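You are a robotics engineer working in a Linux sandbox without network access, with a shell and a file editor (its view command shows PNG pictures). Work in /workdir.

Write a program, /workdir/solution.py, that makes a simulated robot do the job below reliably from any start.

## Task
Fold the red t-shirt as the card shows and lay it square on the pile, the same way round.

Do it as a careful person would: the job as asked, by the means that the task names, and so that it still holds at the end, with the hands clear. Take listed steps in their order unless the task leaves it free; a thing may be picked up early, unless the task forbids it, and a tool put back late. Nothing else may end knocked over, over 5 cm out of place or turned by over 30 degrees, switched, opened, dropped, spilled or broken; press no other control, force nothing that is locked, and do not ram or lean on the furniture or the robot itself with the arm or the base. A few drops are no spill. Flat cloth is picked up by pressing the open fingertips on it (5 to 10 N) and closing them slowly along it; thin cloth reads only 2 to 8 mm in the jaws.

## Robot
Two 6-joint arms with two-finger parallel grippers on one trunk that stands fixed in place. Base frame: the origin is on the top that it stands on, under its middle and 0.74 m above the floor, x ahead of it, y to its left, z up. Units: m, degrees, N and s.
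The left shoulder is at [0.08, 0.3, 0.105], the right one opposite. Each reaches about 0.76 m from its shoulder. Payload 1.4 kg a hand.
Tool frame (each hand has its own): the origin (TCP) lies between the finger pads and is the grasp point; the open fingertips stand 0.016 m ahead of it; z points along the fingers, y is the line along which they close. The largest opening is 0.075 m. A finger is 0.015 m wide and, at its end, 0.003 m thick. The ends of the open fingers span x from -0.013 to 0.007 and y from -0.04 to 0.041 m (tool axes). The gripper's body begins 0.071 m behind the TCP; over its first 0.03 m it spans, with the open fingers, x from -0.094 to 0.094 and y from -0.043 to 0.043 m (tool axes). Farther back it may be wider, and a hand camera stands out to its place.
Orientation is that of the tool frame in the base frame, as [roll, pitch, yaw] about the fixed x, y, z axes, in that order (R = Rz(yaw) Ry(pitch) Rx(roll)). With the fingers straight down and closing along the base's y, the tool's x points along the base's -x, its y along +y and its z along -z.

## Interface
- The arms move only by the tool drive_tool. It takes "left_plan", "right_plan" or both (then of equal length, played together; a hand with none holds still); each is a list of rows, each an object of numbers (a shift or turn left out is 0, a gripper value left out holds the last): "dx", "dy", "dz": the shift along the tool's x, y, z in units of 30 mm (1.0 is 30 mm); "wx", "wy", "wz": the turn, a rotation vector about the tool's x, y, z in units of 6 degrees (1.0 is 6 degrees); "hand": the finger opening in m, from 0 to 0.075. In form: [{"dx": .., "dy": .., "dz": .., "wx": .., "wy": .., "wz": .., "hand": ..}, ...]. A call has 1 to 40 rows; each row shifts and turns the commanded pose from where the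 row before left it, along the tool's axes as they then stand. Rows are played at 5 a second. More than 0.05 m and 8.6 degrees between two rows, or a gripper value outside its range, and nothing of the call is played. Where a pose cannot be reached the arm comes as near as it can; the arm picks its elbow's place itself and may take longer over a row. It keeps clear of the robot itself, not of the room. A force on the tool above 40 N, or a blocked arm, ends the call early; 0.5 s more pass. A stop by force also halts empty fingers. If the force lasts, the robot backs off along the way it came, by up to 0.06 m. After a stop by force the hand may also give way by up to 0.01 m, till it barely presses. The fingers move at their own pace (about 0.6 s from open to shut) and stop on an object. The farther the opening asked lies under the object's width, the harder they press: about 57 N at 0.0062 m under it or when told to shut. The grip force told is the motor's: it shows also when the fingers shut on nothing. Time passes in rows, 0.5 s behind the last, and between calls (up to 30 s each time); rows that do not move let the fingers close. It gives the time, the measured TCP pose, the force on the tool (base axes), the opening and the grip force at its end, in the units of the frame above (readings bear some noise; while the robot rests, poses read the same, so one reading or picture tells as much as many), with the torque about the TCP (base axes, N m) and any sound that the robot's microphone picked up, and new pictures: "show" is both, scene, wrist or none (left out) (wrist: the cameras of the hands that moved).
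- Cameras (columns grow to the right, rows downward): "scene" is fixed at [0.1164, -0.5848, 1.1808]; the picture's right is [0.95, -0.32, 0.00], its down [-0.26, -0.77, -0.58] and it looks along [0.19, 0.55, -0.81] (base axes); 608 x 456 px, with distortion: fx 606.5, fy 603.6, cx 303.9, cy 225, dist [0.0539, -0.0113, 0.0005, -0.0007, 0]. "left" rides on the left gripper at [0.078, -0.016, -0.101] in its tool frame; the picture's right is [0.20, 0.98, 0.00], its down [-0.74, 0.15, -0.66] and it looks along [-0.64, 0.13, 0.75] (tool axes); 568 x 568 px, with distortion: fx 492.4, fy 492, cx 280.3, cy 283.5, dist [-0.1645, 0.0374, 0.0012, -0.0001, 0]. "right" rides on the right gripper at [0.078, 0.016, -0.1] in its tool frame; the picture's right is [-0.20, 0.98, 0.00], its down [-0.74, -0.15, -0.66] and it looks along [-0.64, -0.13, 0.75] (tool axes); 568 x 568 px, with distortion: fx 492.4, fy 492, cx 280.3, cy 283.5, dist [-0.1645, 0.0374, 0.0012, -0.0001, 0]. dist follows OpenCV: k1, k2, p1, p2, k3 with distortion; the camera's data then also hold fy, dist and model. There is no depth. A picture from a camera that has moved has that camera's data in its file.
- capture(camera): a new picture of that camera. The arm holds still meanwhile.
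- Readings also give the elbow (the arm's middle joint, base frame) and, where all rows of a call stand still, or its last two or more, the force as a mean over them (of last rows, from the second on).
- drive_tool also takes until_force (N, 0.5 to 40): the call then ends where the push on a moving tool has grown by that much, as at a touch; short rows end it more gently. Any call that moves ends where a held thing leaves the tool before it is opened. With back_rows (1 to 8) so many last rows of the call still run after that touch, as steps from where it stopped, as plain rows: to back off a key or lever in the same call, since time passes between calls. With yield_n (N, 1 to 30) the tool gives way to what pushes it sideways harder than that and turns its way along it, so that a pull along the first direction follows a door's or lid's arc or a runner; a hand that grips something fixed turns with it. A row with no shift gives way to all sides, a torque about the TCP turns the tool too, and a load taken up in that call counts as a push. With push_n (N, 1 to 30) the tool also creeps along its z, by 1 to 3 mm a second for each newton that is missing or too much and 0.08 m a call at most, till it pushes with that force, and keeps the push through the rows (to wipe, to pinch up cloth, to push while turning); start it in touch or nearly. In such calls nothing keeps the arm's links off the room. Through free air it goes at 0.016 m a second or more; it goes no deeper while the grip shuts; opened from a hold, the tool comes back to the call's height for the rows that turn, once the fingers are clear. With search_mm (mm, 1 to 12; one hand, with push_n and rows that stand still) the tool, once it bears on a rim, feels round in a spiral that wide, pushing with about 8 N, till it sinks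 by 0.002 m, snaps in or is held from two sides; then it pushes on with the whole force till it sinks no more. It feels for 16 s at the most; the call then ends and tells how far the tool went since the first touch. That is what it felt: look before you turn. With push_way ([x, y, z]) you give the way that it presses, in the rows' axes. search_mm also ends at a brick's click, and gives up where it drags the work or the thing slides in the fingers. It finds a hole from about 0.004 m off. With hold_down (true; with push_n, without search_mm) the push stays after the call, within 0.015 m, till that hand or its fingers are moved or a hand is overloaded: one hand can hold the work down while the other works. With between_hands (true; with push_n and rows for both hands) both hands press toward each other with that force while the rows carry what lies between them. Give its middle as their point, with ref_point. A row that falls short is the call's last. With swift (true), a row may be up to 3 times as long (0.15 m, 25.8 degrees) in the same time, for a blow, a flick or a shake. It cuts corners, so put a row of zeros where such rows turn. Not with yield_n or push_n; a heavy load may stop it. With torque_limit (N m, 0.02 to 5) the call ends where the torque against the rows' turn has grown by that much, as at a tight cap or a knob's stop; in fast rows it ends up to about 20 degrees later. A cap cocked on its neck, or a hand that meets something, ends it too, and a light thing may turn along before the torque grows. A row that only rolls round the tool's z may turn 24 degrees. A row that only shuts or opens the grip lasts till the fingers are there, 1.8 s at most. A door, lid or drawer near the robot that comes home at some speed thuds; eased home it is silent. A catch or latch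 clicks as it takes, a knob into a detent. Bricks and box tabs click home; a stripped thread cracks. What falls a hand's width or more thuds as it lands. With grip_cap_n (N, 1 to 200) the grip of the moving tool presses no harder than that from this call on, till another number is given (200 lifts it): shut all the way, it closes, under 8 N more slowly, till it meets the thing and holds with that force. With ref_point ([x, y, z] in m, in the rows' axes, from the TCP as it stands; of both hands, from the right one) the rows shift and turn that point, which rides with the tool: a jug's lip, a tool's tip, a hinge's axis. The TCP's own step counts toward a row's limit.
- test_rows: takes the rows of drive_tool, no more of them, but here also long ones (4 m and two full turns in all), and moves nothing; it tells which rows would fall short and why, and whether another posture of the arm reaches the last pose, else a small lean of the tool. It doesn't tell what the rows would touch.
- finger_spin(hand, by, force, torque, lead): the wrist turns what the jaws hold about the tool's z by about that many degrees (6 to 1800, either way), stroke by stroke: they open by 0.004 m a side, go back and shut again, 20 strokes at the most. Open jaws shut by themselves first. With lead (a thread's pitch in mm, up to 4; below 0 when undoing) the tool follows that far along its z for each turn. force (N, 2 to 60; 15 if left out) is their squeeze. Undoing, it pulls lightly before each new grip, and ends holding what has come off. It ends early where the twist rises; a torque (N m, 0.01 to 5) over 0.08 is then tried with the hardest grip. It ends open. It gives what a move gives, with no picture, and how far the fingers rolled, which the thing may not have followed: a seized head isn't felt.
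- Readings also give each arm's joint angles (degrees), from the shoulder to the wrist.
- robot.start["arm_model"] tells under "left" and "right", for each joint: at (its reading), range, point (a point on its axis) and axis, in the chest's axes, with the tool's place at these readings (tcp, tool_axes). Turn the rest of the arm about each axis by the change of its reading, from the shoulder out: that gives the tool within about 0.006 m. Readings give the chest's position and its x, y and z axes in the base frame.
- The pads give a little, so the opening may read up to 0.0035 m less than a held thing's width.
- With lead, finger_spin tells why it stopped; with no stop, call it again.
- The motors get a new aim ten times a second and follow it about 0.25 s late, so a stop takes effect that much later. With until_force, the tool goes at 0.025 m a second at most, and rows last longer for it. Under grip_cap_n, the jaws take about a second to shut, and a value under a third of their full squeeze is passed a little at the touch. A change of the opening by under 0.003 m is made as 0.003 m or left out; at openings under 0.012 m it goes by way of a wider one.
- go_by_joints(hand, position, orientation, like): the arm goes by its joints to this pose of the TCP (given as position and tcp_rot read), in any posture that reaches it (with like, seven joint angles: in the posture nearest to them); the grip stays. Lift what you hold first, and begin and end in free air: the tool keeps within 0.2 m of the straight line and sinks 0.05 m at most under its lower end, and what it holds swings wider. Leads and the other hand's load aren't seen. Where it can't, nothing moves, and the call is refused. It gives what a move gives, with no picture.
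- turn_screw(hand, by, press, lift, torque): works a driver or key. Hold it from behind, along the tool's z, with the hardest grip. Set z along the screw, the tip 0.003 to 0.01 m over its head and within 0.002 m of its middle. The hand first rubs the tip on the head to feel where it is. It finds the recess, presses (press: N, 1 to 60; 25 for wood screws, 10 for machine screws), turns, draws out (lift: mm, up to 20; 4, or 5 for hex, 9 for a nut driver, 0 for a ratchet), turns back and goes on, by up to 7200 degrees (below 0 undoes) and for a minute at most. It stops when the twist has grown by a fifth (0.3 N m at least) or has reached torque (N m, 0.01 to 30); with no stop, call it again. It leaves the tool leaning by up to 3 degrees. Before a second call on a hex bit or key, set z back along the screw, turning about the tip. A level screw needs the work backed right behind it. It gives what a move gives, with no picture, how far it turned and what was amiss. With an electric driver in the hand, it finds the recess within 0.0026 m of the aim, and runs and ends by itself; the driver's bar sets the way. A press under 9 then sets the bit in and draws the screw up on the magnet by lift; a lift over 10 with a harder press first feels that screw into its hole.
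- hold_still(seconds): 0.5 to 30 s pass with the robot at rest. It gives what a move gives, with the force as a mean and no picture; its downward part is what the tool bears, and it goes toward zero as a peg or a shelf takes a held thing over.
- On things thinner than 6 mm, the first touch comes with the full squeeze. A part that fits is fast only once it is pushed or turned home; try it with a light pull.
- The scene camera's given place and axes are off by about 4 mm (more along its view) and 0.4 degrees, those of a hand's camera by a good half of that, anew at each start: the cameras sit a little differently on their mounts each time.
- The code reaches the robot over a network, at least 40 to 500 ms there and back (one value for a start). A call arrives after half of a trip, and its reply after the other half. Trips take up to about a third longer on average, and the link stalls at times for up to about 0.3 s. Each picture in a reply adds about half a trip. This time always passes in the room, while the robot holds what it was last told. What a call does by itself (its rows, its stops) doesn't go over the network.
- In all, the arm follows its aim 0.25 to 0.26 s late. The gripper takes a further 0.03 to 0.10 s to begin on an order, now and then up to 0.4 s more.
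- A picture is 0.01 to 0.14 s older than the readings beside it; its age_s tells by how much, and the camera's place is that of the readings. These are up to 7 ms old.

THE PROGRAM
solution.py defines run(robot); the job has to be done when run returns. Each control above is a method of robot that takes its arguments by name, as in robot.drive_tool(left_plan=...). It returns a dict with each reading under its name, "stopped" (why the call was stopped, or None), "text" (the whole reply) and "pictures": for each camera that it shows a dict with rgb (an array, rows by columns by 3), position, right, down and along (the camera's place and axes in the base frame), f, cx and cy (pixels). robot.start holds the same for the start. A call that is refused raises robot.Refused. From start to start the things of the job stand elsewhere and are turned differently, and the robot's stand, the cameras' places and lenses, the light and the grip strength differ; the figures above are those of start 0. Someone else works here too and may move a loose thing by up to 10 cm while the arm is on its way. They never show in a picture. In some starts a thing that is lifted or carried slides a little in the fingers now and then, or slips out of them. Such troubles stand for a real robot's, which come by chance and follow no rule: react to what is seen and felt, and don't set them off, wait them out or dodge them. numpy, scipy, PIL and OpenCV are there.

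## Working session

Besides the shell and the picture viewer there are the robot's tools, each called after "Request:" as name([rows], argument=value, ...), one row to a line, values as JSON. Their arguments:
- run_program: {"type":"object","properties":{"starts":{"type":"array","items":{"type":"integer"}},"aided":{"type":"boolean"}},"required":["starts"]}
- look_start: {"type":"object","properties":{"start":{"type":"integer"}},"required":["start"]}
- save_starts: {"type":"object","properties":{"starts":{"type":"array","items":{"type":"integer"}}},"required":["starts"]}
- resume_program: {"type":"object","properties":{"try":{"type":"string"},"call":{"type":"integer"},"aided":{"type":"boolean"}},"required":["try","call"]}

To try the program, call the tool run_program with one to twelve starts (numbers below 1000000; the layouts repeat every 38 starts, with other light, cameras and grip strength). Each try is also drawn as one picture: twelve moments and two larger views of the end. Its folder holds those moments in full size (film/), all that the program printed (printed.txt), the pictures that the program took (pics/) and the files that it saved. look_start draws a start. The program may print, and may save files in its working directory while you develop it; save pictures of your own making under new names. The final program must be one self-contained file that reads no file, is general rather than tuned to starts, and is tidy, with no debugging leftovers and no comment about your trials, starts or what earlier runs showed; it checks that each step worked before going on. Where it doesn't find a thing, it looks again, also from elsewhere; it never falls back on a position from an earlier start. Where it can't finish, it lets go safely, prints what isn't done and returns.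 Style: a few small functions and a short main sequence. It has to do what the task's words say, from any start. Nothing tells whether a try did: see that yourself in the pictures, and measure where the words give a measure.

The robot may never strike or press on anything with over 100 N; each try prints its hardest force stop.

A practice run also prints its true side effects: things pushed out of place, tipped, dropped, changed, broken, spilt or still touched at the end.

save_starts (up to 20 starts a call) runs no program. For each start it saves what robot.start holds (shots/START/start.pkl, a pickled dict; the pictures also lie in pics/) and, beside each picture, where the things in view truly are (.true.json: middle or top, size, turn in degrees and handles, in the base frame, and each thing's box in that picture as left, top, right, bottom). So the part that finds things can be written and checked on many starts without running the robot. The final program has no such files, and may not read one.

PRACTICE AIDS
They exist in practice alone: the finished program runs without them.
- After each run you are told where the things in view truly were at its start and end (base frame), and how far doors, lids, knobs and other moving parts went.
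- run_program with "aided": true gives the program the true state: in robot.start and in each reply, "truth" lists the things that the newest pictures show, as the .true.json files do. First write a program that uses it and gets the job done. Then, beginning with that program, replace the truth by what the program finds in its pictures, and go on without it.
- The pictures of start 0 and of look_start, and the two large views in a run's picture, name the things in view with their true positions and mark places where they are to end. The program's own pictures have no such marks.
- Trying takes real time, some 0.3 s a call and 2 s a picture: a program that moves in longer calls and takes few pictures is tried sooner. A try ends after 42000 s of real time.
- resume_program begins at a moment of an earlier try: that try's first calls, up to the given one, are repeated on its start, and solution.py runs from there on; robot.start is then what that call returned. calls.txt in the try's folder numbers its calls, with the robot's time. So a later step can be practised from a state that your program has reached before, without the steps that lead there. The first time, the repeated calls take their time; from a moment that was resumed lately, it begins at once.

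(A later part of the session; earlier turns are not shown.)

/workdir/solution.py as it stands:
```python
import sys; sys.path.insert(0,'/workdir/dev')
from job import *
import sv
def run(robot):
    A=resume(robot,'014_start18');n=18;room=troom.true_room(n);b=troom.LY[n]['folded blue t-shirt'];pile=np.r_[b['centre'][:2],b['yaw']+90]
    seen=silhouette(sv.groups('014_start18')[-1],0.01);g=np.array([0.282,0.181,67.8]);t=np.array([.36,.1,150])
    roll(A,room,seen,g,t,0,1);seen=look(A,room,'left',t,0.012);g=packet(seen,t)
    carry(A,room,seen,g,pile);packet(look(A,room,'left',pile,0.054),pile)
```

```bash
cd /workdir; ls; ls dev runs | head -120; wc -l dev/*.py solution.py
```

```text
dev
pics
runs
shots
solution.py
start0
tmp
dev:
E3.py
E4.py
__pycache__
c10.py
c11.py
c12.py
c13.py
c4.py
c5.py
c6.py
c7.py
c8.py
c9.py
cal.py
cal2.py
cal3.py
col.py
d1.py
edges.py
ev.py
ex.py
fake.py
fk2.py
fk3.py
hf.py
job.py
k3.py
kin.py
kin2.py
lay.py
lib.py
lv.py
m3.py
mot.py
mot2.py
old1
place.py
plan.py
pr.py
pr2.py
rm.py
rz.py
see.py
sq.py
sv.py
tp.py
troom.py
tv.py
util.py

runs:
002_start1
004_start3
005_start18
005_start3
005_start35
005_start7
006_start18
006_start3
007_start34
008_start0
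008_start12
008_start15
008_start26
008_start28
008_start34
008_start4
008_start7
009_start11
009_start18
009_start3
009_start34
009_start41
009_start49
010_start34
011_start18
012_start11
012_start13
012_start16
012_start18
012_start26
012_start7
013_start0
013_start1
013_start10
013_start14
013_start2
013_start3
013_start4
013_start5
013_start6
013_start7
013_start8
013_start9
014_start11
014_start13
014_start15
014_start16
014_start17
014_start18
014_start21
014_start26
014_start3
014_start34
014_start7
014_start8
015_start18
016_start18
    18 dev/E3.py
    26 dev/E4.py
    28 dev/c10.py
    29 dev/c11.py
    24 dev/c12.py
    17 dev/c13.py
    38 dev/c4.py
    49 dev/c5.py
    24 dev/c6.py
    20 dev/c7.py
    20 dev/c8.py
    46 dev/c9.py
    37 dev/cal.py
    34 dev/cal2.py
    30 dev/cal3.py
    42 dev/col.py
     5 dev/d1.py
    16 dev/edges.py
    13 dev/ev.py
    38 dev/ex.py
    39 dev/fake.py
    10 dev/fk2.py
    29 dev/fk3.py
    10 dev/hf.py
   128 dev/job.py
    49 dev/k3.py
    37 dev/kin.py
    19 dev/kin2.py
    13 dev/lay.py
   162 dev/lib.py
     9 dev/lv.py
    69 dev/m3.py
    73 dev/mot.py
    67 dev/mot2.py
    40 dev/place.py
   170 dev/plan.py
    17 dev/pr.py
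    34 dev/pr2.py
    14 dev/rm.py
    12 dev/rz.py
    46 dev/see.py
    10 dev/sq.py
    28 dev/sv.py
    12 dev/tp.py
    30 dev/troom.py
    23 dev/tv.py
    32 dev/util.py
     8 solution.py
  1744 total
```

```bash
cd /workdir/dev; cat k3.py lib.py
```

```text
import numpy as np, cv2, time
from scipy.spatial.transform import Rotation as Rot
HANDS=('left','right'); SIDE={'left':1,'right':-1}
BASE={h:np.array([0.06,0.3*SIDE[h],0.105]) for h in HANDS}
LOW=np.array([-145,-42,14,-88,-88,-118.]);HIGH=np.array([145,118,175,88,88,118.])
UP=np.array([0,0,1.]); TIP=np.array([-0.003,0,0.016])
def dot(a,b): return (a*b).sum(-1)
def unit(v): return v/np.maximum(np.linalg.norm(v,axis=-1,keepdims=True),1e-9)
def heading(a): return np.stack([np.cos(a),np.sin(a),np.zeros_like(a,float)],-1)
def turn(axis,deg):
    v=np.asarray(axis)*np.radians(deg)[...,None]
    return Rot.from_rotvec(v.reshape(-1,3)).as_matrix().reshape(v.shape[:-1]+(3,3))
def tool(yaw,tilt=0,lean=0):
    return turn(UP,yaw)@turn([0,-1,0],tilt)@turn([1,0,0],lean)@np.diag([-1.,1,-1])
def chain(h,q):
    a,q2,q3,q4,b,q6=np.moveaxis(np.radians(q),-1,0)[...,None]
    r,t=heading(a[...,0]),heading(a[...,0]+np.pi/2)
    d=lambda f:np.sin(f)*r+np.cos(f)*UP
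    phi=q2+q3+q4
    s=BASE[h]+0.02*r;e=s+0.264*d(q2);f=e+0.2522*d(q2+q3-np.radians(13.76));w=f+0.075*d(phi)
    z=np.cos(b)*d(phi)+np.sin(b)*t;n=d(phi+np.pi/2)
    x=np.cos(q6)*n+np.sin(q6)*np.cross(z,n)
    return w+0.181*z+0.041*x,np.stack([x,np.cross(z,x),z],-1),(s,e,f,w,n,t)
def fk(h,q): return chain(h,q)[:2]
def ik(h,tip,R,off=0):
    x,z=R[...,0],R[...,2]
    w=tip-0.181*z-0.041*x-BASE[h]
    a=np.arctan2(w[...,1],w[...,0]);r,t=heading(a),heading(a+np.pi/2)
    phi=(np.arctan2(dot(z,r),z[...,2])+0.4*np.pi)%(2*np.pi)-0.4*np.pi
    n=np.cos(phi)[...,None]*r-np.sin(phi)[...,None]*UP
    u=dot(w,r)-0.02-0.075*np.sin(phi);v=w[...,2]-0.075*np.cos(phi)
    e=np.arccos(np.clip((u*u+v*v-0.264**2-0.2522**2)/(2*0.264*0.2522),-1,1))
    q2=np.arctan2(u,v)-np.arctan2(0.2522*np.sin(e),0.264+0.2522*np.cos(e));q3=e+np.radians(13.76)
    q=np.degrees(np.stack([a,q2,q3,phi-q2-q3,np.arcsin(np.clip(dot(z,t),-1,1)),np.arctan2(dot(np.cross(n,x),z),dot(n,x))],-1))
    return q,np.minimum(np.minimum(q-off-LOW,HIGH-q+off).min(-1),(0.5162-np.hypot(u,v))*500)
TILTS=np.array(sorted(np.arange(-40,125,1.),key=abs))
def reach(h,tip,R,off=0):
    out=tip-BASE[h]
    q,m=ik(h,tip,turn(unit(np.cross(out,UP)),TILTS)@R,off)
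    k=np.argmax(np.minimum(m,4)); return q[k],m[k]
def az(h,p): return np.degrees(np.arctan2(p[1]-BASE[h][1],p[0]-BASE[h][0]))
def qread(h,r):
    j=np.array(r[h+'_joint angles'])[[0,1,3,4,5,6]]-[0,0,0,0,90,0];s=SIDE[h]
    return j*[-s,1,1,1,s,-s]
if __name__=='__main__':
    import kin2
    q=np.array([10,20,80,50,20,30.]);p,R=kin2.fk('left',q);print(p+R@TIP,fk('left',q)[0],ik('left',*fk('left',q)),np.abs(tool(20,30,10)-kin2.tool(20,30,10)).max())
    j=[1,2,0,3,4,80,7];print(kin2.qread('right',j),qread('right',{'right_joint angles':j}),kin2.qread('left',j),qread('left',{'left_joint angles':j}))
    t=time.time();print(reach('left',np.array([.6,.3,0]),tool(0)),time.time()-t)
from k3 import *
import os,pickle,sys
DEAD=np.array([0.4,0.9,0.6,0.6,0.55,0.45]); PLAY=np.array([0.14,0.03,0.03,0.05,0.07,0.11]); STIFF=np.array([80,80,80,30,10,10.])
KNOWN={h+'_'+k for h in HANDS for k in ('position','tcp_rot','contact_force','mean force','ft_torque','opening','grasp_force','joint angles','elbow')}|{'time_s','chest position','chest axes'}
def mirror(h,q): g=SIDE[h]; return np.array(q,float)*[g,1,1,1,g,g]
VIEWS=[[22,-15,88,76,-45,-110],[-5,-5,85,72,-45,-110],[-12,-25,95,78,-45,-110],[-19,3,85,66,-27,-80],[0,-15,83,78,-59,-100]]
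PARK={h:np.array([0,-35,110,75,0,0.]) for h in HANDS}
def thing(r,n='red t-shirt'): return next((t for t in r['truth'] if t['name']==n),None)
def start_no(): return int(os.getcwd().split('start')[-1].split('_')[0])
def angle(R,S): return np.degrees(Rot.from_matrix(np.swapaxes(R,-1,-2)@S).magnitude())
def bearing(v): return np.degrees(np.arctan2(v[1],v[0]))
def levers(h,q,back=0.):
    p,R,(s,e,f,w,n,t)=chain(h,q);z=R[...,2];c=p-back*z
    return np.stack([dot(np.cross(c-o,-UP),a) for o,a in ((s,UP),(s,t),(e,t),(f,t),(w,-n),(w,z))],-1)
def sag(h,q):
    p,R,(s,e,f,w,n,t)=chain(h,q);c=w+0.06*R[...,2];d=np.zeros(q.shape)
    L=lambda o,a:dot(np.cross(c-o,-UP),a)
    d[...,1]=1.8*L(s,t)*np.sin(np.radians(q[...,0]))**2;d[...,3]=3.6*L(f,t);d[...,4]=-10.8*L(w,n)
    return d
PRIOR=np.array([.5,.15,.15,3,2,3]+[.25]*3+[.0015]*3+[.008,.008,1e-5])
def posed(h,q,x): p,R=fk(h,q+x[:6]+sag(h,q)); return p+x[12:],R
def rays(c,uv):
    K=np.array([[c['f'],0,c['cx']],[0,c['fy'],c['cy']],[0,0,1]])
    x=cv2.undistortPointsIter(uv.reshape(-1,1,2).astype(np.float64),K,np.array(c['dist']),None,None,(3,20,1e-9)).reshape(-1,2)
    return np.c_[x,np.ones(len(x))]
def largest(mask):
    n,lab,st,_=cv2.connectedComponentsWithStats(mask.astype(np.uint8));return lab==1+st[1:,4].argmax() if n>1 else mask
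def unhidden(views):
    b=np.percentile([cv2.blur(v['rgb'],(5,5)).max(2) for v in views],85,axis=0)
    return cv2.dilate(np.maximum.accumulate(largest(b<0.6*np.median(b[:280])),0).astype(np.uint8),np.ones((13,13)))==0
def feats(c):
    g=cv2.createCLAHE(3,(6,6)).apply(cv2.GaussianBlur(c['rgb'][...,0],(0,0),0.8))
    k,d=cv2.SIFT_create(1500,contrastThreshold=0.012).detectAndCompute(g,255*c['free'].astype(np.uint8))
    return rays(c,np.array([a.pt for a in k])),np.sqrt(d/d.sum(1,keepdims=True))
def matches(V):
    F=[feats(v) for v in V];M=[]
    for i in range(len(V)):
        for j in range(i):
            S=F[i][1]@F[j][1].T;k=S.argmax(1);two=np.partition(S,-2,1)[:,-2:];ok=((1-two[:,1])<0.6*(1-two[:,0]))&(S.argmax(0)[k]==np.arange(len(k)))
            a,b=F[i][0][ok],F[j][0][k[ok]];mv=np.linalg.norm(a-b,axis=1)>0.01;a,b=a[mv],b[mv]
            if len(a)<12: continue
            k=cv2.findEssentialMat(a[:,:2],b[:,:2],np.eye(3),cv2.RANSAC,0.999,0.002)[1].ravel()>0
            if k.sum()>=12 and k.mean()>0.5: M+=[(i,j,a[s],b[s]) for s in np.random.default_rng(0).permutation(np.nonzero(k)[0])[:50]]
    return [np.array(x) for x in zip(*M)]
def place(v,x):
    p,R=posed(v['hand'],v['q'],x); return p+R@(v['mount']+x[9:12]),R@v['axes']@turn(x[6:9],1)
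def fit(V):
    I,J,a,b=matches(V)
    def res(y):
        x=dict(zip(HANDS,y.reshape(2,-1)*PRIOR));P,A=map(np.array,zip(*[place(v,x[v['hand']]) for v in V]))
        t=unit(P[J]-P[I]);u=np.einsum('nij,nj->ni',A[I],a);w=np.einsum('nij,nj->ni',A[J],b);na,nb=np.cross(t,u),np.cross(t,w)
        return dot(na,w)/np.sqrt(dot(na,na)+dot(nb,nb)+1e-4)*490
    y=np.zeros(2*len(PRIOR));E=np.eye(len(y))
    for it in range(10):
        r=res(y);w=0.4/np.sqrt(1+(r/max(0.5,8/2**it))**2);D=np.array([(res(y+1e-3*e)-r)*w/1e-3 for e in E])
        y-=np.linalg.solve(D@D.T+E,D@(r*w)+y)
    print('fit',len(r),np.median(np.abs(r)).round(2))
    return dict(zip(HANDS,y.reshape(2,-1)*PRIOR))
class Arms:
    def __init__(s,robot):
        s.r=robot; s.last=robot.start; s.q={}; s.sent={}; s.way={}; s.goal={}; s.log=[]; s.free={}; s.quiet=False; s.file=open('moves.txt','w'); s.x={h:np.zeros(15) for h in HANDS}; s.push={h:0 for h in HANDS}
        for h in HANDS: s.sync(h)
    def state(s): return {k:pickle.loads(pickle.dumps(getattr(s,k))) for k in ('q','sent','way','goal','x','push')}|{'free':s.free}
    def meas(s,h): return qread(h,s.last)-PLAY*s.way[h]
    def tip(s,h): return posed(h,s.meas(h),s.x[h])[0]
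    def aim(s,h): return posed(h,s.q[h],s.x[h])
    def sync(s,h):
        s.q[h]=qread(h,s.last); s.sent[h]=fk(h,s.q[h]); s.way[h]=np.zeros(6); s.goal[h]=s.aim(h); s.push[h]=0
    def solve(s,h,p,R):
        q,m=reach(h,p-s.x[h][12:],R,s.x[h][:6]); return q-s.x[h][:6]-sag(h,q),m
    def view(s,h):
        c=s.last['pictures'][h]; p,R=fk(h,qread(h,s.last))
        return s.placed({**c,'hand':h,'free':s.free.get(h),'q':s.meas(h),'mount':R.T@(c['position']-p),'axes':R.T@np.array([c['right'],c['down'],c['along']]).T})
    def placed(s,v):
        p,A=place(v,s.x[v['hand']]); return {**v,'position':p,'right':A[:,0],'down':A[:,1],'along':A[:,2]}
    def note(s,tag,used,t,N=''):
        r=dict(s.last); r['pictures']={h:s.view(h) if h in HANDS else c for h,c in r['pictures'].items()}; s.log.append((tag,r,s.state()))
        notes=[l for l in s.last['text'].split('\n') if l.split(':')[0].strip() not in KNOWN and 'joints allow' not in l and 'so far' not in l and 'stops so far' not in l and l]
        if 1:
            print('%d %-7s t=%.1f real=%.0f %s'%(len(s.log),tag,s.last['time_s'],time.time()-t,N),*['%s%s e%s F%s o%s'%(h[0],np.round(s.aim(h)[0]*1000).astype(int).tolist(),np.round((s.tip(h)-s.aim(h)[0])*1000).astype(int).tolist(),np.round(s.last[h+'_contact_force']).astype(int).tolist(),s.last[h+'_opening']) for h in sorted(used)],*[n[:200] for n in notes],flush=True,file=sys.stdout if notes else s.file)
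    def save(s): pickle.dump(s.log,open('log.pkl','wb'))
    def path(s,h,goal):
        q0=s.q[h]
        if not isinstance(goal,tuple):
            s.goal[h]=posed(h,goal,s.x[h]); return lambda f:q0+(goal-q0)*f
        p0,R0=s.aim(h); p=np.array([a if b is None else b for a,b in zip(p0,goal[0])]); R=s.goal[h][1] if goal[1] is None else goal[1]
        s.goal[h]=(p,R); q,m=s.solve(h,p,R)
        if m<1: print('UNREACHABLE',h,p.round(3),m)
        w=Rot.from_matrix(posed(h,q,s.x[h])[1]@R0.T).as_rotvec(degrees=True)
        return lambda f:s.solve(h,p0+(p-p0)*f,turn(w,f)@R0)[0]
    def go(s,*steps,tag='',show='none',**kw):
        rows={h:[] for h in HANDS}; used=set(); swift=False
        for st in steps:
            path={h:s.path(h,st[h]) for h in HANDS if h in st}; size=0
            used|={h for h in HANDS if h in st or h[0]+'o' in st}
            for h in path:
                p,R=fk(h,np.array([path[h](f) for f in np.linspace(0,1,7)]))
                size=max(size,30*np.linalg.norm(np.diff(p,axis=0),axis=1).max()/st.get('v',0.25),30*angle(R[:-1],R[1:]).max()/st.get('w',80))
            n=st.get('n') or max(1,int(np.ceil(size-1e-6)))
            for i in range(n):
                for h in HANDS:
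                    if h in path:
                        q=path[h]((i+1)/n); s.way[h]=np.clip(s.way[h]+(q-s.q[h])/0.7,-1,1); s.q[h]=q; s.push[h]+=(st.get('press',0)-s.push[h])/(n-i)
                    aim=s.q[h]+DEAD*s.way[h]+np.degrees(s.push[h]*levers(h,s.q[h])/STIFF)
                    (p,R),(p2,S)=s.sent[h],fk(h,aim); s.sent[h]=(p2,S)
                    d=R.T@(p2-S@TIP-p+R@TIP); w=Rot.from_matrix(R.T@S).as_rotvec(degrees=True)
                    swift|=bool(np.linalg.norm(d)>0.0495 or np.linalg.norm(w)>8.5)
                    row=dict(zip(('dx','dy','dz','wx','wy','wz'),map(float,np.r_[d/0.03,w/6])))
                    if h[0]+'o' in st and i==0: row['hand']=float(st[h[0]+'o'])
                    rows[h].append(row)
        N=len(rows['left']); t=time.time()
        if swift: kw['swift']=True
        for k in range(0,N,40):
            s.last=s.r.drive_tool(**{h+'_plan':rows[h][k:k+40] for h in used},show=show if k+40>=N else 'none',**kw)
            short=s.last['stopped'] or 'out of reach' in s.last['text']
            if short: break
        s.note(tag,used,t,'rows=%d%s'%(N,'S'*swift))
        if short:
            for h in used: s.sync(h)
        return s.last
def calibrate(A,c):
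    V=[];A.quiet=True
    for h in HANDS:
        g=SIDE[h];Q=[mirror(h,q) for q in VIEWS]
        for da,z,d,tl in ((-70,.2,.07,0),(-35,.15,.08,-10),(0,.2,.10,0),(35,.15,.08,-10),(70,.2,.07,0),(30,.2,.15,20),(-30,.2,.15,20)):
            p=c*[1,1,0]-d*heading(np.radians(az(h,c)+g*da))+UP*z
            p[0]=max(p[0],0.19); p[1]=g*np.clip(g*p[1],-0.15,0.27)
            Q.append(reach(h,p,tool(az(h,p)+np.clip(bearing(c-p)-az(h,p),-80,80),tl))[0])
        for q in Q: A.go({h:q},tag='cal',show='wrist');V.append(A.view(h))
        A.go({h:PARK[h]},tag='park');A.free[h]=unhidden(V[-len(Q):])
    V=[{**v,'free':A.free[v['hand']]} for v in V];A.x=fit(V);A.quiet=False
    return [A.placed(v) for v in V]
HAND=np.array([(0,y,-.016,.015) for y in(-.025,.025)]+[(-.007,y,-.056,.025) for y in(-.025,.025)]+[(x,y,-.101,.02) for x in(-.075,-.027,.023,.081) for y in(-.025,.025)]+[(.085,0,-.121,.03),(-.041,0,-.141,.035),(-.041,0,-.181,.035)])
RADII=np.array([.02,.02,.027,.027]+[.02]*4+[.016]*4+[.025,.033,.037,.04,.035,.05,.042,.04,.04,.042,.056,.04,.04,.042,.055,.045])
def balls(h,q):
    p,R,(s,e,f,w,n,t)=chain(h,q)
    arm=[w-0.065*n,w-0.05*n+(f-w)*2/3]+[f+(e-f)*a for a in(0,.2,.4,.6,.8,1)]+[s+(e-s)*a for a in(.75,.5,.25,0)]+[BASE[h]-0.06*UP+0*s]
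    return np.concatenate([p[...,None,:]+HAND[:,:3]@np.swapaxes(R,-1,-2),np.stack(arm,-2)],-2)
def gap(a,b):
    a,b=a[...,:26,:],b[...,:26,:];d=dot(a,a)[...,None]+dot(b,b)[...,None,:]-2*a@np.swapaxes(b,-1,-2)
    return (np.sqrt(np.abs(d))-RADII[:26,None]-RADII[:26]).min((-1,-2))
def selfgap(b):
    x,y,z=b[...,0],np.abs(b[...,1]),b[...,2];hand=(...,slice(15))
    pole=(np.minimum(np.hypot(x,y)-0.016,np.sqrt(x*x+y*y+(z-0.02)**2)-0.066)-RADII).min(-1)
    plate=(np.sqrt((x-0.06)**2+(y-np.clip(y,0.23,0.37))**2+z*z)-0.056-RADII)[hand].min(-1)
    own=(np.linalg.norm(b[...,:15,None,:]-b[...,None,-5:,:],axis=-1)-RADII[:15,None]-RADII[-5:]).min((-1,-2))
    return np.minimum(np.minimum(pole,plate),own)
def grips(h,p,want,slack=45):
    d,t=np.meshgrid(np.arange(-slack,slack+1,7.5),np.arange(-42,43,6.));d=np.r_[d.ravel(),d.ravel()];t=np.r_[t.ravel(),t.ravel()]
    yaw=want+d+180*(np.arange(len(d))>=len(d)/2);R=tool(yaw,t);q,m=ik(h,p,R);q2,m2=ik(h,p+0.04*UP,R)
    cost=(d/25)**2+(t/25)**2+(q[:,5]/100)**2;B=balls(h,q)
    k=np.argsort(cost);k=k[((m>9)&(m2>5)&(selfgap(B)>0.005))[k]]
    return R[k],B[k],cost[k]
def grip_pair(P,want,slack=45):
    (Ra,Ba,ca),(Rb,Bb,cb)=[[x[:60] for x in grips(h,P[h],want[h],slack)] for h in HANDS]
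    c=ca[:,None]+cb+np.maximum(0.02-gap(Ba[:,None],Bb[None]),0)*400
    i,j=np.unravel_index(c.argmin(),c.shape);return dict(left=Ra[i],right=Rb[j])
def resume(robot,run):
    A=Arms(robot);L=pickle.load(open(f'/workdir/runs/{run}/log.pkl','rb'))
    e=min(L,key=lambda l:abs(l[1]['time_s']-robot.start['time_s']));print('resumed at',e[0],e[1]['time_s'],robot.start['time_s'])
    for k,v in e[2].items(): setattr(A,k,v)
    return A
```

```bash
cd /workdir/dev; cat plan.py see.py
```

```text
from lib import *
LENGTH,BODY,STRIP,BITE=0.44,0.16,0.09,0.022
RES=0.005;X0,Y0=0.85,0.85;SHAPE=(200,340)
def V(*a): return np.array(a+(0,)*(3-len(a)),float)
def toward(deg): return heading(np.radians(deg))
def wrap(a): return (a+180)%360-180
def norm(v): return np.linalg.norm(v,axis=-1)
def bearing(v): return np.degrees(np.arctan2(v[...,1],v[...,0]))
def other(h): return HANDS[h=='left']
def at(M,p):
    return M[np.clip(((X0-p[...,0])/RES+.5).astype(int),0,M.shape[0]-1),np.clip(((Y0-p[...,1])/RES+.5).astype(int),0,M.shape[1]-1)]
def put(pose,P):
    """points of a frame (x, y, angle) in the base frame"""
    P=np.asarray(P,float);P=np.concatenate([P,np.zeros(P.shape[:-1]+(3-P.shape[-1],))],-1)
    g=np.asarray(pose,float).reshape(np.shape(pose)[:-1]+(1,)*(P.ndim-1)+(3,));c,s=np.cos(np.radians(g[...,2])),np.sin(np.radians(g[...,2]))
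    return np.stack([g[...,0]+c*P[...,0]-s*P[...,1],g[...,1]+s*P[...,0]+c*P[...,1],P[...,2]+0*c],-1)
def off_line(p,a,b):
    d=b-a;return norm(p-a-d*np.clip(dot(p-a,d)/(dot(d,d)+1e-9),0,1)[...,None])
def excess(x,scale): return (np.maximum(x,0)/scale)**3
def strain1(h,p):
    b=BASE[h][:2];r=norm(p[...,:2]-b);z=np.minimum(p[...,2],0.2)
    return excess(r-0.45-0.5*z,0.075)+excess(0.2+z/4-r,0.03)+excess(0.16-off_line(np.zeros(2),b,p[...,:2]),0.03)
def strain(P):
    l,r=P[...,0,:2],P[...,1,:2];a,b=BASE['left'][:2],BASE['right'][:2]
    apart=np.minimum(off_line(l,b,r),off_line(r,a,l))
    side=lambda p,q,s:np.sign((q-p)[...,0]*(s-p)[...,1]-(q-p)[...,1]*(s-p)[...,0])
    crossed=(side(a,l,b)!=side(a,l,r))&(side(b,r,a)!=side(b,r,l))
    return (strain1('left',P[...,0,:])+strain1('right',P[...,1,:])+excess(np.minimum(0.22,norm(l-r))-apart,0.035)+50*crossed).max(-1)
def either(P): return np.minimum(strain(P),strain(P[...,::-1,:]))
PLACES=np.stack(np.meshgrid(np.arange(.1,.56,.015),np.arange(-.39,.40,.015),np.arange(-180,180,7.5)),-1).reshape(-1,3)
def crowding(room,P,margin=0.03): return (np.clip(margin-at(room['clear'],P),0,0.12)/0.025)**2
LEANS=np.array([(a,b) for a in range(-40,100,8) for b in(-36,-24,-12,0,12,24,36)],float)
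def postures(room,h,P,yaw,wish,slack,scoop):
    off=np.arange(-slack,slack+1,15.);spin=np.r_[off,off+180][:,None];a=np.unwrap(bearing(P-BASE[h]),period=360)
    rel=np.unwrap(yaw,period=360)-a;rel=wrap(rel[1]+spin)+rel-rel[1];held=np.clip(rel,-105,105)
    tilt=toward(a-90)[:,None]*LEANS[:,:1]+toward(a)[:,None]*LEANS[:,1:]
    R=turn(tilt,1)@tool(a+held)[:,:,None]
    R[:,1]=turn(np.cross(-UP,scoop),1)@tool(yaw[1]+spin,np.linspace(-44,44,len(LEANS)))
    care=np.where(P[:,2]<0.1,4,0.5)+8*(np.arange(len(P))==1)
    c=(1-dot(R[...,2],wish[:,None]))*care[:,None]+((rel-held)**2*care/4000+(np.r_[off,off][:,None]/30)**2/len(P))[...,None]
    return rated(room,h,P,R,c)
def rated(room,h,P,R,c):
    q,m=ik(h,P[:,None],R);B=balls(h,q).astype(np.float32);body=B[...,4:21,:]
    over=(body[...,2]-RADII[4:21]-at(room['height'],body)).min(-1)
    return R,B,c+excess(12-m,5)+excess(0.03-selfgap(B),0.012)+np.minimum(excess(0.02-over,0.01),20),q[...,5]
def smoothest(R,B,c,roll):
    z=R[...,2];total,back=c[:,0],[]
    for k in range(1,c.shape[1]):
        t=total[:,None]+20*np.abs(1-z[:,k]@np.swapaxes(z[:,k-1],1,2))**1.5+100*(np.abs(roll[:,k,:,None]-roll[:,k-1,None])>120);back.append(t.argmin(-1));total=t.min(-1)+c[:,k]
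    s,l=np.unravel_index(total.argmin(),total.shape);L=[l]
    for b in back[::-1]: L.insert(0,b[s,L[0]])
    k=(s,np.arange(len(L)),L);return R[k],B[k],k
def plan(room,hands,P,yaw,lean=0.45,slack=15,scoop=np.zeros(3)):
    """P: K x hands x 3, yaw: K x hands (direction of tool x)"""
    lean=lean*unit((P[-1]-P[-2])*[1,1,0]) if np.isscalar(lean) else lean
    out=P[-1]+0.03*unit(UP+lean)+0.006*unit(lean);P=np.r_[[P[0]+0.08*UP],P,[out,out+0.07*UP]];yaw=np.r_[yaw[:1],yaw,yaw[-1:],yaw[-1:]]
    wish=-UP+0*P;wish[-4:-1]-=lean;wish[:2]+=unit(scoop)*np.tan(np.radians(norm(scoop)))[...,None]
    if len(hands)==2:
        d=(P[:,::-1]-P)*[1,1,0];wish=wish+unit(d)*np.clip((0.24-norm(d))*3.5,0,0.45)[...,None]
    return choose(P,[postures(room,h,P[:,i],yaw[:,i],unit(wish[:,i]),slack,(scoop+0*P[0])[i]) for i,h in enumerate(hands)])
def choose(P,O):
    S=[smoothest(*o) for o in O];clash=lambda a,b:excess(0.03-gap(a,b),0.012)
    if len(O)==2:
        for i in(0,1,0):
            if clash(S[0][1],S[1][1]).sum()>0.1: R,B,c,roll=O[i];S[i]=smoothest(R,B,c+clash(B,S[1-i][1][:,None]),roll)
    c=sum(o[2][s[2]] for o,s in zip(O,S))+(clash(S[0][1],S[1][1]) if len(O)==2 else 0)
    return c,P,np.stack([s[0] for s in S],1)
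def arc(a,b,rise=0.42,n=6):
    t=np.linspace(0,np.pi,n+1).reshape((-1,)+(1,)*a.ndim)
    return a+(b-a)*(0.5*t/np.pi+0.25*(1-np.cos(t)))+UP*rise*norm(b-a)[...,None]*np.sin(t)
# shirt frame: x from the hem to the collar (collar's top at 0), y to the left
def side_fold(s):
    a=np.array([V(-LENGTH+.015,s*(BODY-.012)),V(-.125,s*.225)]);return arc(a,a*[1,-1,1]+V(0,2*s*STRIP))
def hem_fold():
    a=np.array([V(-LENGTH+.012,.072),V(-LENGTH+.012,-.072)]);return arc(a,a*[0,1,1]+V(-.03,0,.018))
def lay_path(length,pleat=0,drag=0.05):
    """(distance behind the end point, height) of a hand that lays a hanging cloth"""
    top=length-pleat+drag;low=0.1+pleat/2
    mid=[(low,length-(top-low)*0.9),(low-0.02,0.06)] if pleat else [(top-0.55*length,0.45*length)]
    return np.array([(top,length+0.06),(top,length-0.015),(top/2+mid[0][0]/2,length/2+mid[0][1]/2-0.005)]+mid+[(0.04,0.03),(0,0.007)])
def first_fold(s):
    p=lay_path(STRIP+0.24)-[(0,0.03)]*(np.arange(6)==0)[:,None];return np.array([[V(x,s*(STRIP-d),z) for x in(-LENGTH+BITE,-.017-BITE)] for d,z in p])
def half_outline(s):
    return np.array([(x,s*y) for x,y in[(-LENGTH,STRIP),(-.33,STRIP),(-.2,STRIP),(-.1,STRIP),(-.02,STRIP),(0,0),(-.04,-.14),(-.11,-.24),(-.19,-.19),(-.3,-BODY),(-LENGTH,-BODY),(-LENGTH,-.03)]])
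def round_pole(x0,x1,w):
    """cost of a cloth rectangle that would lie on the pole"""
    a=np.radians(PLACES[:,2]);x=-PLACES[:,0]*np.cos(a)-PLACES[:,1]*np.sin(a);y=PLACES[:,0]*np.sin(a)-PLACES[:,1]*np.cos(a)
    return excess(0.08-np.hypot(x-np.clip(x,x0,x1),y-np.clip(y,-w,w)),0.015)
def strip_costs(room,s,order):
    lay=put(PLACES,first_fold(s)[[0,-2,-1]][:,::order]);fold=put(PLACES,side_fold(-s)[[0,-1]])
    return [crowding(room,put(PLACES,half_outline(s)),0.02).sum(-1)*2+round_pole(-LENGTH,0,STRIP)+6*crowding(room,fold[:,0],0.04).sum(-1),strain(lay),either(fold),0.4*either(put(PLACES,hem_fold()[::3]))]
def either_plan(room,P,yaw,lean=0.45,slack=15):
    k=1 if strain(P)<strain(P[:,::-1]) else -1
    return plan(room,HANDS,P[:,::k],np.full(P.shape[:2],yaw),lean,slack)
def strip_places(room):
    out={}
    for s in(1,-1):
        order=-s;c=sum(strip_costs(room,s,order));k=np.argsort(c)[:16]
        c=c[k]+[0.3*either_plan(room,put(g,hem_fold()),g[2]+90,0.3,15)[0].sum() for g in PLACES[k]];out[s,order]=(c.min(),PLACES[k[c.argmin()]])
    return out
def hang_path(x_end,length,w,pleat=0):
    return np.array([[V(x_end+d,y,z) for y in(w/2,-w/2)] for d,z in lay_path(length,pleat)])
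def flat_place(room):
    best=[]
    for pleat in(.08,.13):
        hem=pleat-LENGTH;path=hang_path(hem+BITE,LENGTH-BITE,.28,pleat)
        soft=[(0,.056),(0,-.056),(-.044,.145),(-.044,-.145),(hem,BODY),(hem,-BODY)]
        c=strain(put(PLACES,path[[0,-2,-1]]))+crowding(room,put(PLACES,soft),0.02).sum(-1)*0.5+round_pole(hem,0,BODY)+pleat*20
        c+=crowding(room,put(PLACES,[(-.15,.22),(-.15,-.22)]),0).sum(-1)*0.1
        nxt=[]
        for (s,o),(cost,_) in room['strips'].items():
            P=put(PLACES,[(hem+.012,-s*STRIP),(-.04,-s*STRIP)][::o]);nxt.append(cost+2*strain(P[:,None])+crowding(room,P,0.06).sum(-1))
        c+=np.min(nxt,0);k=c.argmin();best.append((c[k],PLACES[k],pleat,put(PLACES[k],path)))
    return min(best,key=lambda b:b[0])
def open_place(room,w,length):
    best=[]
    for order in(1,):
        path=hang_path(-length,length,w)[:,::order];hem=put(PLACES,[(0,BODY),(0,-BODY)])
        c=strain(put(PLACES,path[[0,-2,-1]]))+crowding(room,hem,0.07).sum(-1)+2*either(hem[:,None])+round_pole(-length,0,w/2)+3*crowding(room,put(PLACES,path[-1]),0.05).sum(-1)
        c+=crowding(room,put(PLACES,[(-length*a,y) for a in(.2,.5,.8) for y in(-.15,-.05,.05,.15)]),0).sum(-1)
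        k=c.argmin();best.append((c[k],PLACES[k],put(PLACES[k],path)))
    return min(best,key=lambda b:b[0])
HALF=np.array([(-.015,0),(0,.056),(-.044,.145),(-.11,.248),(-.192,.2),(-.185,BODY),(-LENGTH,BODY)]);TEE=np.r_[HALF,HALF[:0:-1]*[1,-1]]

def glide(a,b,n):
    """n steps between two pairs of points that turn as a rigid pair; the pair keeps its left hand on the left"""
    t=np.linspace(0,1,n+2)[1:-1,None];u,v=a[0]-a[1],b[0]-b[1];f,g=wrap(bearing(u)-90)+90,wrap(bearing(v)-90)+90
    m=a.mean(0)+(b-a).mean(0)*t;d=toward(f+(g-f)*t[:,0])*(norm(u)+(norm(v)-norm(u))*t)/2
    return np.stack([m+d,m-d],1)
def turning(P): return np.unwrap(bearing(P[:,0]-P[:,1]),period=360)[:,None]+np.zeros(2)
def flip_plan(room,g,P0,target,bite=0.04,lean=0.6):
    """P0: pinches at the collar end (left, right); the packet ends face up at target"""
    L=0.22-bite;s=-np.sign(dot(P0[0]-P0[1],toward(g[2]+90)));w=norm(P0[0]-P0[1])
    down=put(target,[[V(.11-bite-d*L,k*s*w/2,h*L+e) for k in(1,-1)] for d,h,e in((1.15,1,.03),(1.15,1,-.005),(.75,.76,0),(.38,.46,0),(.1,.15,.006),(0,0,.012))])
    up=[P0-toward(g[2])*d*L+UP*h for d,h in((.25,.1),(.7,L+.03))]
    P=np.r_[[P0],up,glide(up[-1],down[0],1),down]
    return plan(room,HANDS,P,turning(P),lean,15)
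def carry_plan(room,g,P0,target,z,x=0.03,tip=8,rest=0):
    """P0: side pinches (left, right); the packet ends at target with its underside at z"""
    s=np.sign(dot(P0[0]-P0[1],toward(g[2]+90)));w=norm(P0[0]-P0[1])-0.024
    down=put(target,[[V(x-d,k*s*w/2,z+h) for k in(1,-1)] for d,h in((.025,.085),(.02,.05),(0,.014))])
    up=P0.mean(0)*[1,1,0]+unit(P0-P0.mean(0))*w/2+UP*(z+.085)
    P=np.r_[[P0],[up],glide(up,down[0],2),down]
    return plan(room,HANDS,P,turning(P)-90,0.6*unit(P[-1]-P[-1,::-1]),0,tip*unit(P0[::-1]-P0))
MOUNT={h:(V(.081,-.016*SIDE[h],-.117),unit(np.array([-.45,.1*SIDE[h],.88]))) for h in HANDS}
def view_poses(room,h,target,dist=0.4,n=3):
    """joint angles from which the hand's camera looks down on target, from n directions"""
    off,a,spin=[x.ravel() for x in np.meshgrid([0,8,16,24,32,40],np.arange(0,360,30),np.arange(0,360,15))]
    mount,ray=MOUNT[h];R=turn(toward(a),off)@tool(spin)@turn(unit(np.cross(ray,UP)),np.degrees(np.arccos(ray[2])))
    eye=target-dist*(R@ray);q,m=ik(h,eye-R@mount,R);B=balls(h,q)
    c=off/10+excess(8-m,2)+excess(.04-selfgap(B),.01)+excess(.04-(B[...,:21,2]-RADII[:21]-at(room['height'],B[...,:21,:])).min(-1),.01);out=[]
    for _ in range(n): k=c.argmin();out.append(q[k]);c+=4*np.exp(-(norm(eye-eye[k])/.12)**2)
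    return out

def roll_plan(room,g,P0,target,z,x=0.02,way=1,high=0.19,verbose=False):
    s=np.sign(dot(P0[0]-P0[1],toward(g[2]+90)));w=norm(P0[0]-P0[1])-0.024;side=s*np.array([1,-1])
    a,b=wrap(g[2]+90*s-90)+90,wrap(target[2]-90*s-90)+90;start,end=put(g,V(x)),put(target,V(x));mid=np.r_[(start+end)[:2]/2,0];mid[0]=max(mid[0],.33)
    mid=mid if norm(end-start)<0.15 else V(.36,.1*np.sign(target[1]))
    C=np.array([start,start,start+.08*UP,(start+mid)/2+.14*UP]+[mid+high*UP]*5+[(mid+end)/2+(z+.11)*UP,end+(z+.06)*UP,end+(z+.018)*UP,end+(z+.035)*UP,end+(z+.1)*UP])
    t=np.r_[0,0,0,0,0,.25,.5,.75,np.ones(6)];F=turn(toward(a+(b-a)/2),way*180*t)@turn(UP,g[2])
    P=C[:,None]+(F[:,None]@(side[:,None]*V(0,w/2))[...,None])[...,0];P[1]=P0;P[0]=P0+.08*UP;P[-2:]+=0.03*unit(P[-1]-C[-1])
    bend,twist,lag=[v.ravel() for v in np.meshgrid(np.arange(8,160,16.),np.arange(-60,61,15.),[-20,0,20.])];first=np.arange(-45,46,15.);O=[]
    for i,h in enumerate(HANDS):
        G=turn([0,1,0],lag)@turn([-side[i],0,0],bend)@turn([0,1,0],twist)
        R=F[None,:,None]@G@tool(np.array([0.,180]))[:,None,None]
        c=((twist-first[:,None,None])/40)**2+(lag/25)**2+np.sin(np.pi*t)[:,None]*((bend-90)/40)**2+0.3*((bend-90)/60)**2
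        c[:,1]+=50*((bend>8)|(lag!=0)|(twist!=first[:,None]));c[:,0]+=((bend-8)/20)**2
        R,B,k,roll=rated(room,h,P[:,i],R,0);O.append((np.repeat(R,7,0),np.repeat(B,7,0),np.repeat(k,7,0)+np.tile(c,(2,1,1)),np.repeat(roll,7,0)))
        if verbose: k=smoothest(*O[-1])[2];print(h,first[k[0]%7],*['%d/%d/%d'%(bend[l],twist[l],lag[l]) for l in k[2]])
    return choose(P,O)
from plan import *
from scipy import ndimage
FINE=0.002
GRID=np.stack(np.meshgrid(X0-FINE*np.arange(475),Y0-FINE*np.arange(850),[0.],indexing='ij'),-1)[:,:,0].astype(np.float32)
def pixel(v,P):
    d=(P-v['position'])@np.array([v['right'],v['down'],v['along']]).T;x,y=d[...,0]/np.maximum(d[...,2],1e-3),d[...,1]/np.maximum(d[...,2],1e-3)
    k1,k2,p1,p2,_=v['dist'];r=np.minimum(x*x+y*y,1.2);g=1+k1*r+k2*r*r
    return np.stack([v['cx']+v['f']*(x*g+2*p1*x*y+p2*(r+2*x*x)),v['cy']+v['fy']*(y*g+p1*(r+2*y*y)+2*p2*x*y)],-1).astype(np.float32)
def from_above(v,image,z=0.004): return cv2.remap(image,pixel(v,GRID+z*UP),None,cv2.INTER_LINEAR)
def colours(v):
    rgb=cv2.GaussianBlur(v['rgb'],(0,0),0.8).astype(np.float32)+4
    return np.log(rgb[...,0]/rgb[...,1]),v['free']
def depth_in(mask,res=FINE):
    d=lambda m:np.maximum(cv2.distanceTransform(m.astype(np.uint8),cv2.DIST_L2,5)-.5,0)
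    return (d(mask)-d(~mask))*res
def silhouette(views,z=0.004):
    yes=no=0
    for v in views:
        red,ok=colours(v);m=from_above(v,np.dstack([ok&(red>0.45),ok&(red<=0.45)]).astype(np.float32),z);yes=yes+m[...,0];no=no+m[...,1]
    red=largest(cv2.morphologyEx(((yes>0.5)&(no<0.5)).astype(np.uint8),cv2.MORPH_OPEN,np.ones((2,2))));mask=ndimage.binary_fill_holes(red)
    return dict(mask=mask,holes=mask&(yes<0.5)&(no>0.5),depth=depth_in(mask),views=views)
def sample(M,P): return ndimage.map_coordinates(M,[(X0-P[...,0])/FINE,(Y0-P[...,1])/FINE],order=1,mode='nearest')
def along(corners,step=0.012):
    """points and outward normals along a polyline that runs anticlockwise"""
    C=put((0,0,0),corners);s=np.r_[0,np.cumsum(norm(np.diff(C,axis=0)))];t=np.arange(step/2,s[-1],step)
    f=lambda t:np.stack([np.interp(t,s,c) for c in C.T],-1)
    return f(t),np.cross(unit(f(t+step/2)-f(t-step/2)),UP)
def rim(mask):
    c=max(cv2.findContours(mask.astype(np.uint8),cv2.RETR_EXTERNAL,cv2.CHAIN_APPROX_NONE)[0],key=len)[:,0]
    return ndimage.gaussian_filter1d(np.c_[X0-FINE*c[:,1],Y0-FINE*c[:,0]],1.5,axis=0,mode='wrap')
def misfit(seen,poses,P,N,cap=0.012):
    e=sample(seen['depth'],put(poses,np.array([P-0.006*N,P+0.006*N])))-np.array([[0.006],[-0.006]])
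    return np.minimum(np.abs(e),cap).mean((-1,-2))
def find(seen,outline,near=None,within=0.1):
    P,N=along(outline);C,M=along(rim(seen['mask']),0.01);k=np.linspace(0,len(P)-1,9).astype(int)[1:-1]
    a=(bearing(M)[:,None]-bearing(N[k])).ravel();G=np.c_[np.repeat(C[:,:2],len(k),0),a]
    G[:,:2]-=(turn(UP,a)@np.tile(P[k],(len(C),1))[...,None])[:,:2,0]
    if near is not None: G=np.r_[[near],G[(norm(G[:,:2]-near[:2])<within)&(np.abs(wrap(G[:,2]-near[2]))<30)]]
    mid=P.mean(0);P=P-mid;G[:,:2]=put(G,mid)[:,:2];G=G[np.argsort(misfit(seen,G,P,N,0.02))[:12]]
    moves=np.stack(np.meshgrid(*[[0,-1,1]]*3),-1).reshape(-1,3)*[1,1,400]
    for step in np.repeat([.006,.003,.0015,.0007],4):
        T=G[:,None]+step*moves;c=misfit(seen,T,P,N);G=T[np.arange(len(G)),c.argmin(1)]
    g=G[c.min(1).argmin()];return np.r_[put(g,-mid)[:2],wrap(g[2])],c.min()
HEM=[(.11,BODY),(0,BODY),(0,-BODY),(.11,-BODY)]
COLLAR=[(-.04,-.135),(-.012,-.07),(0,-.056),(-.013,-.035),(-.016,0),(-.013,.035),(0,.056),(-.012,.07),(-.04,.135)]
def box(a,b): return [(a/2,-b/2),(a/2,b/2),(-a/2,b/2),(-a/2,-b/2),(a/2,-b/2)]
```

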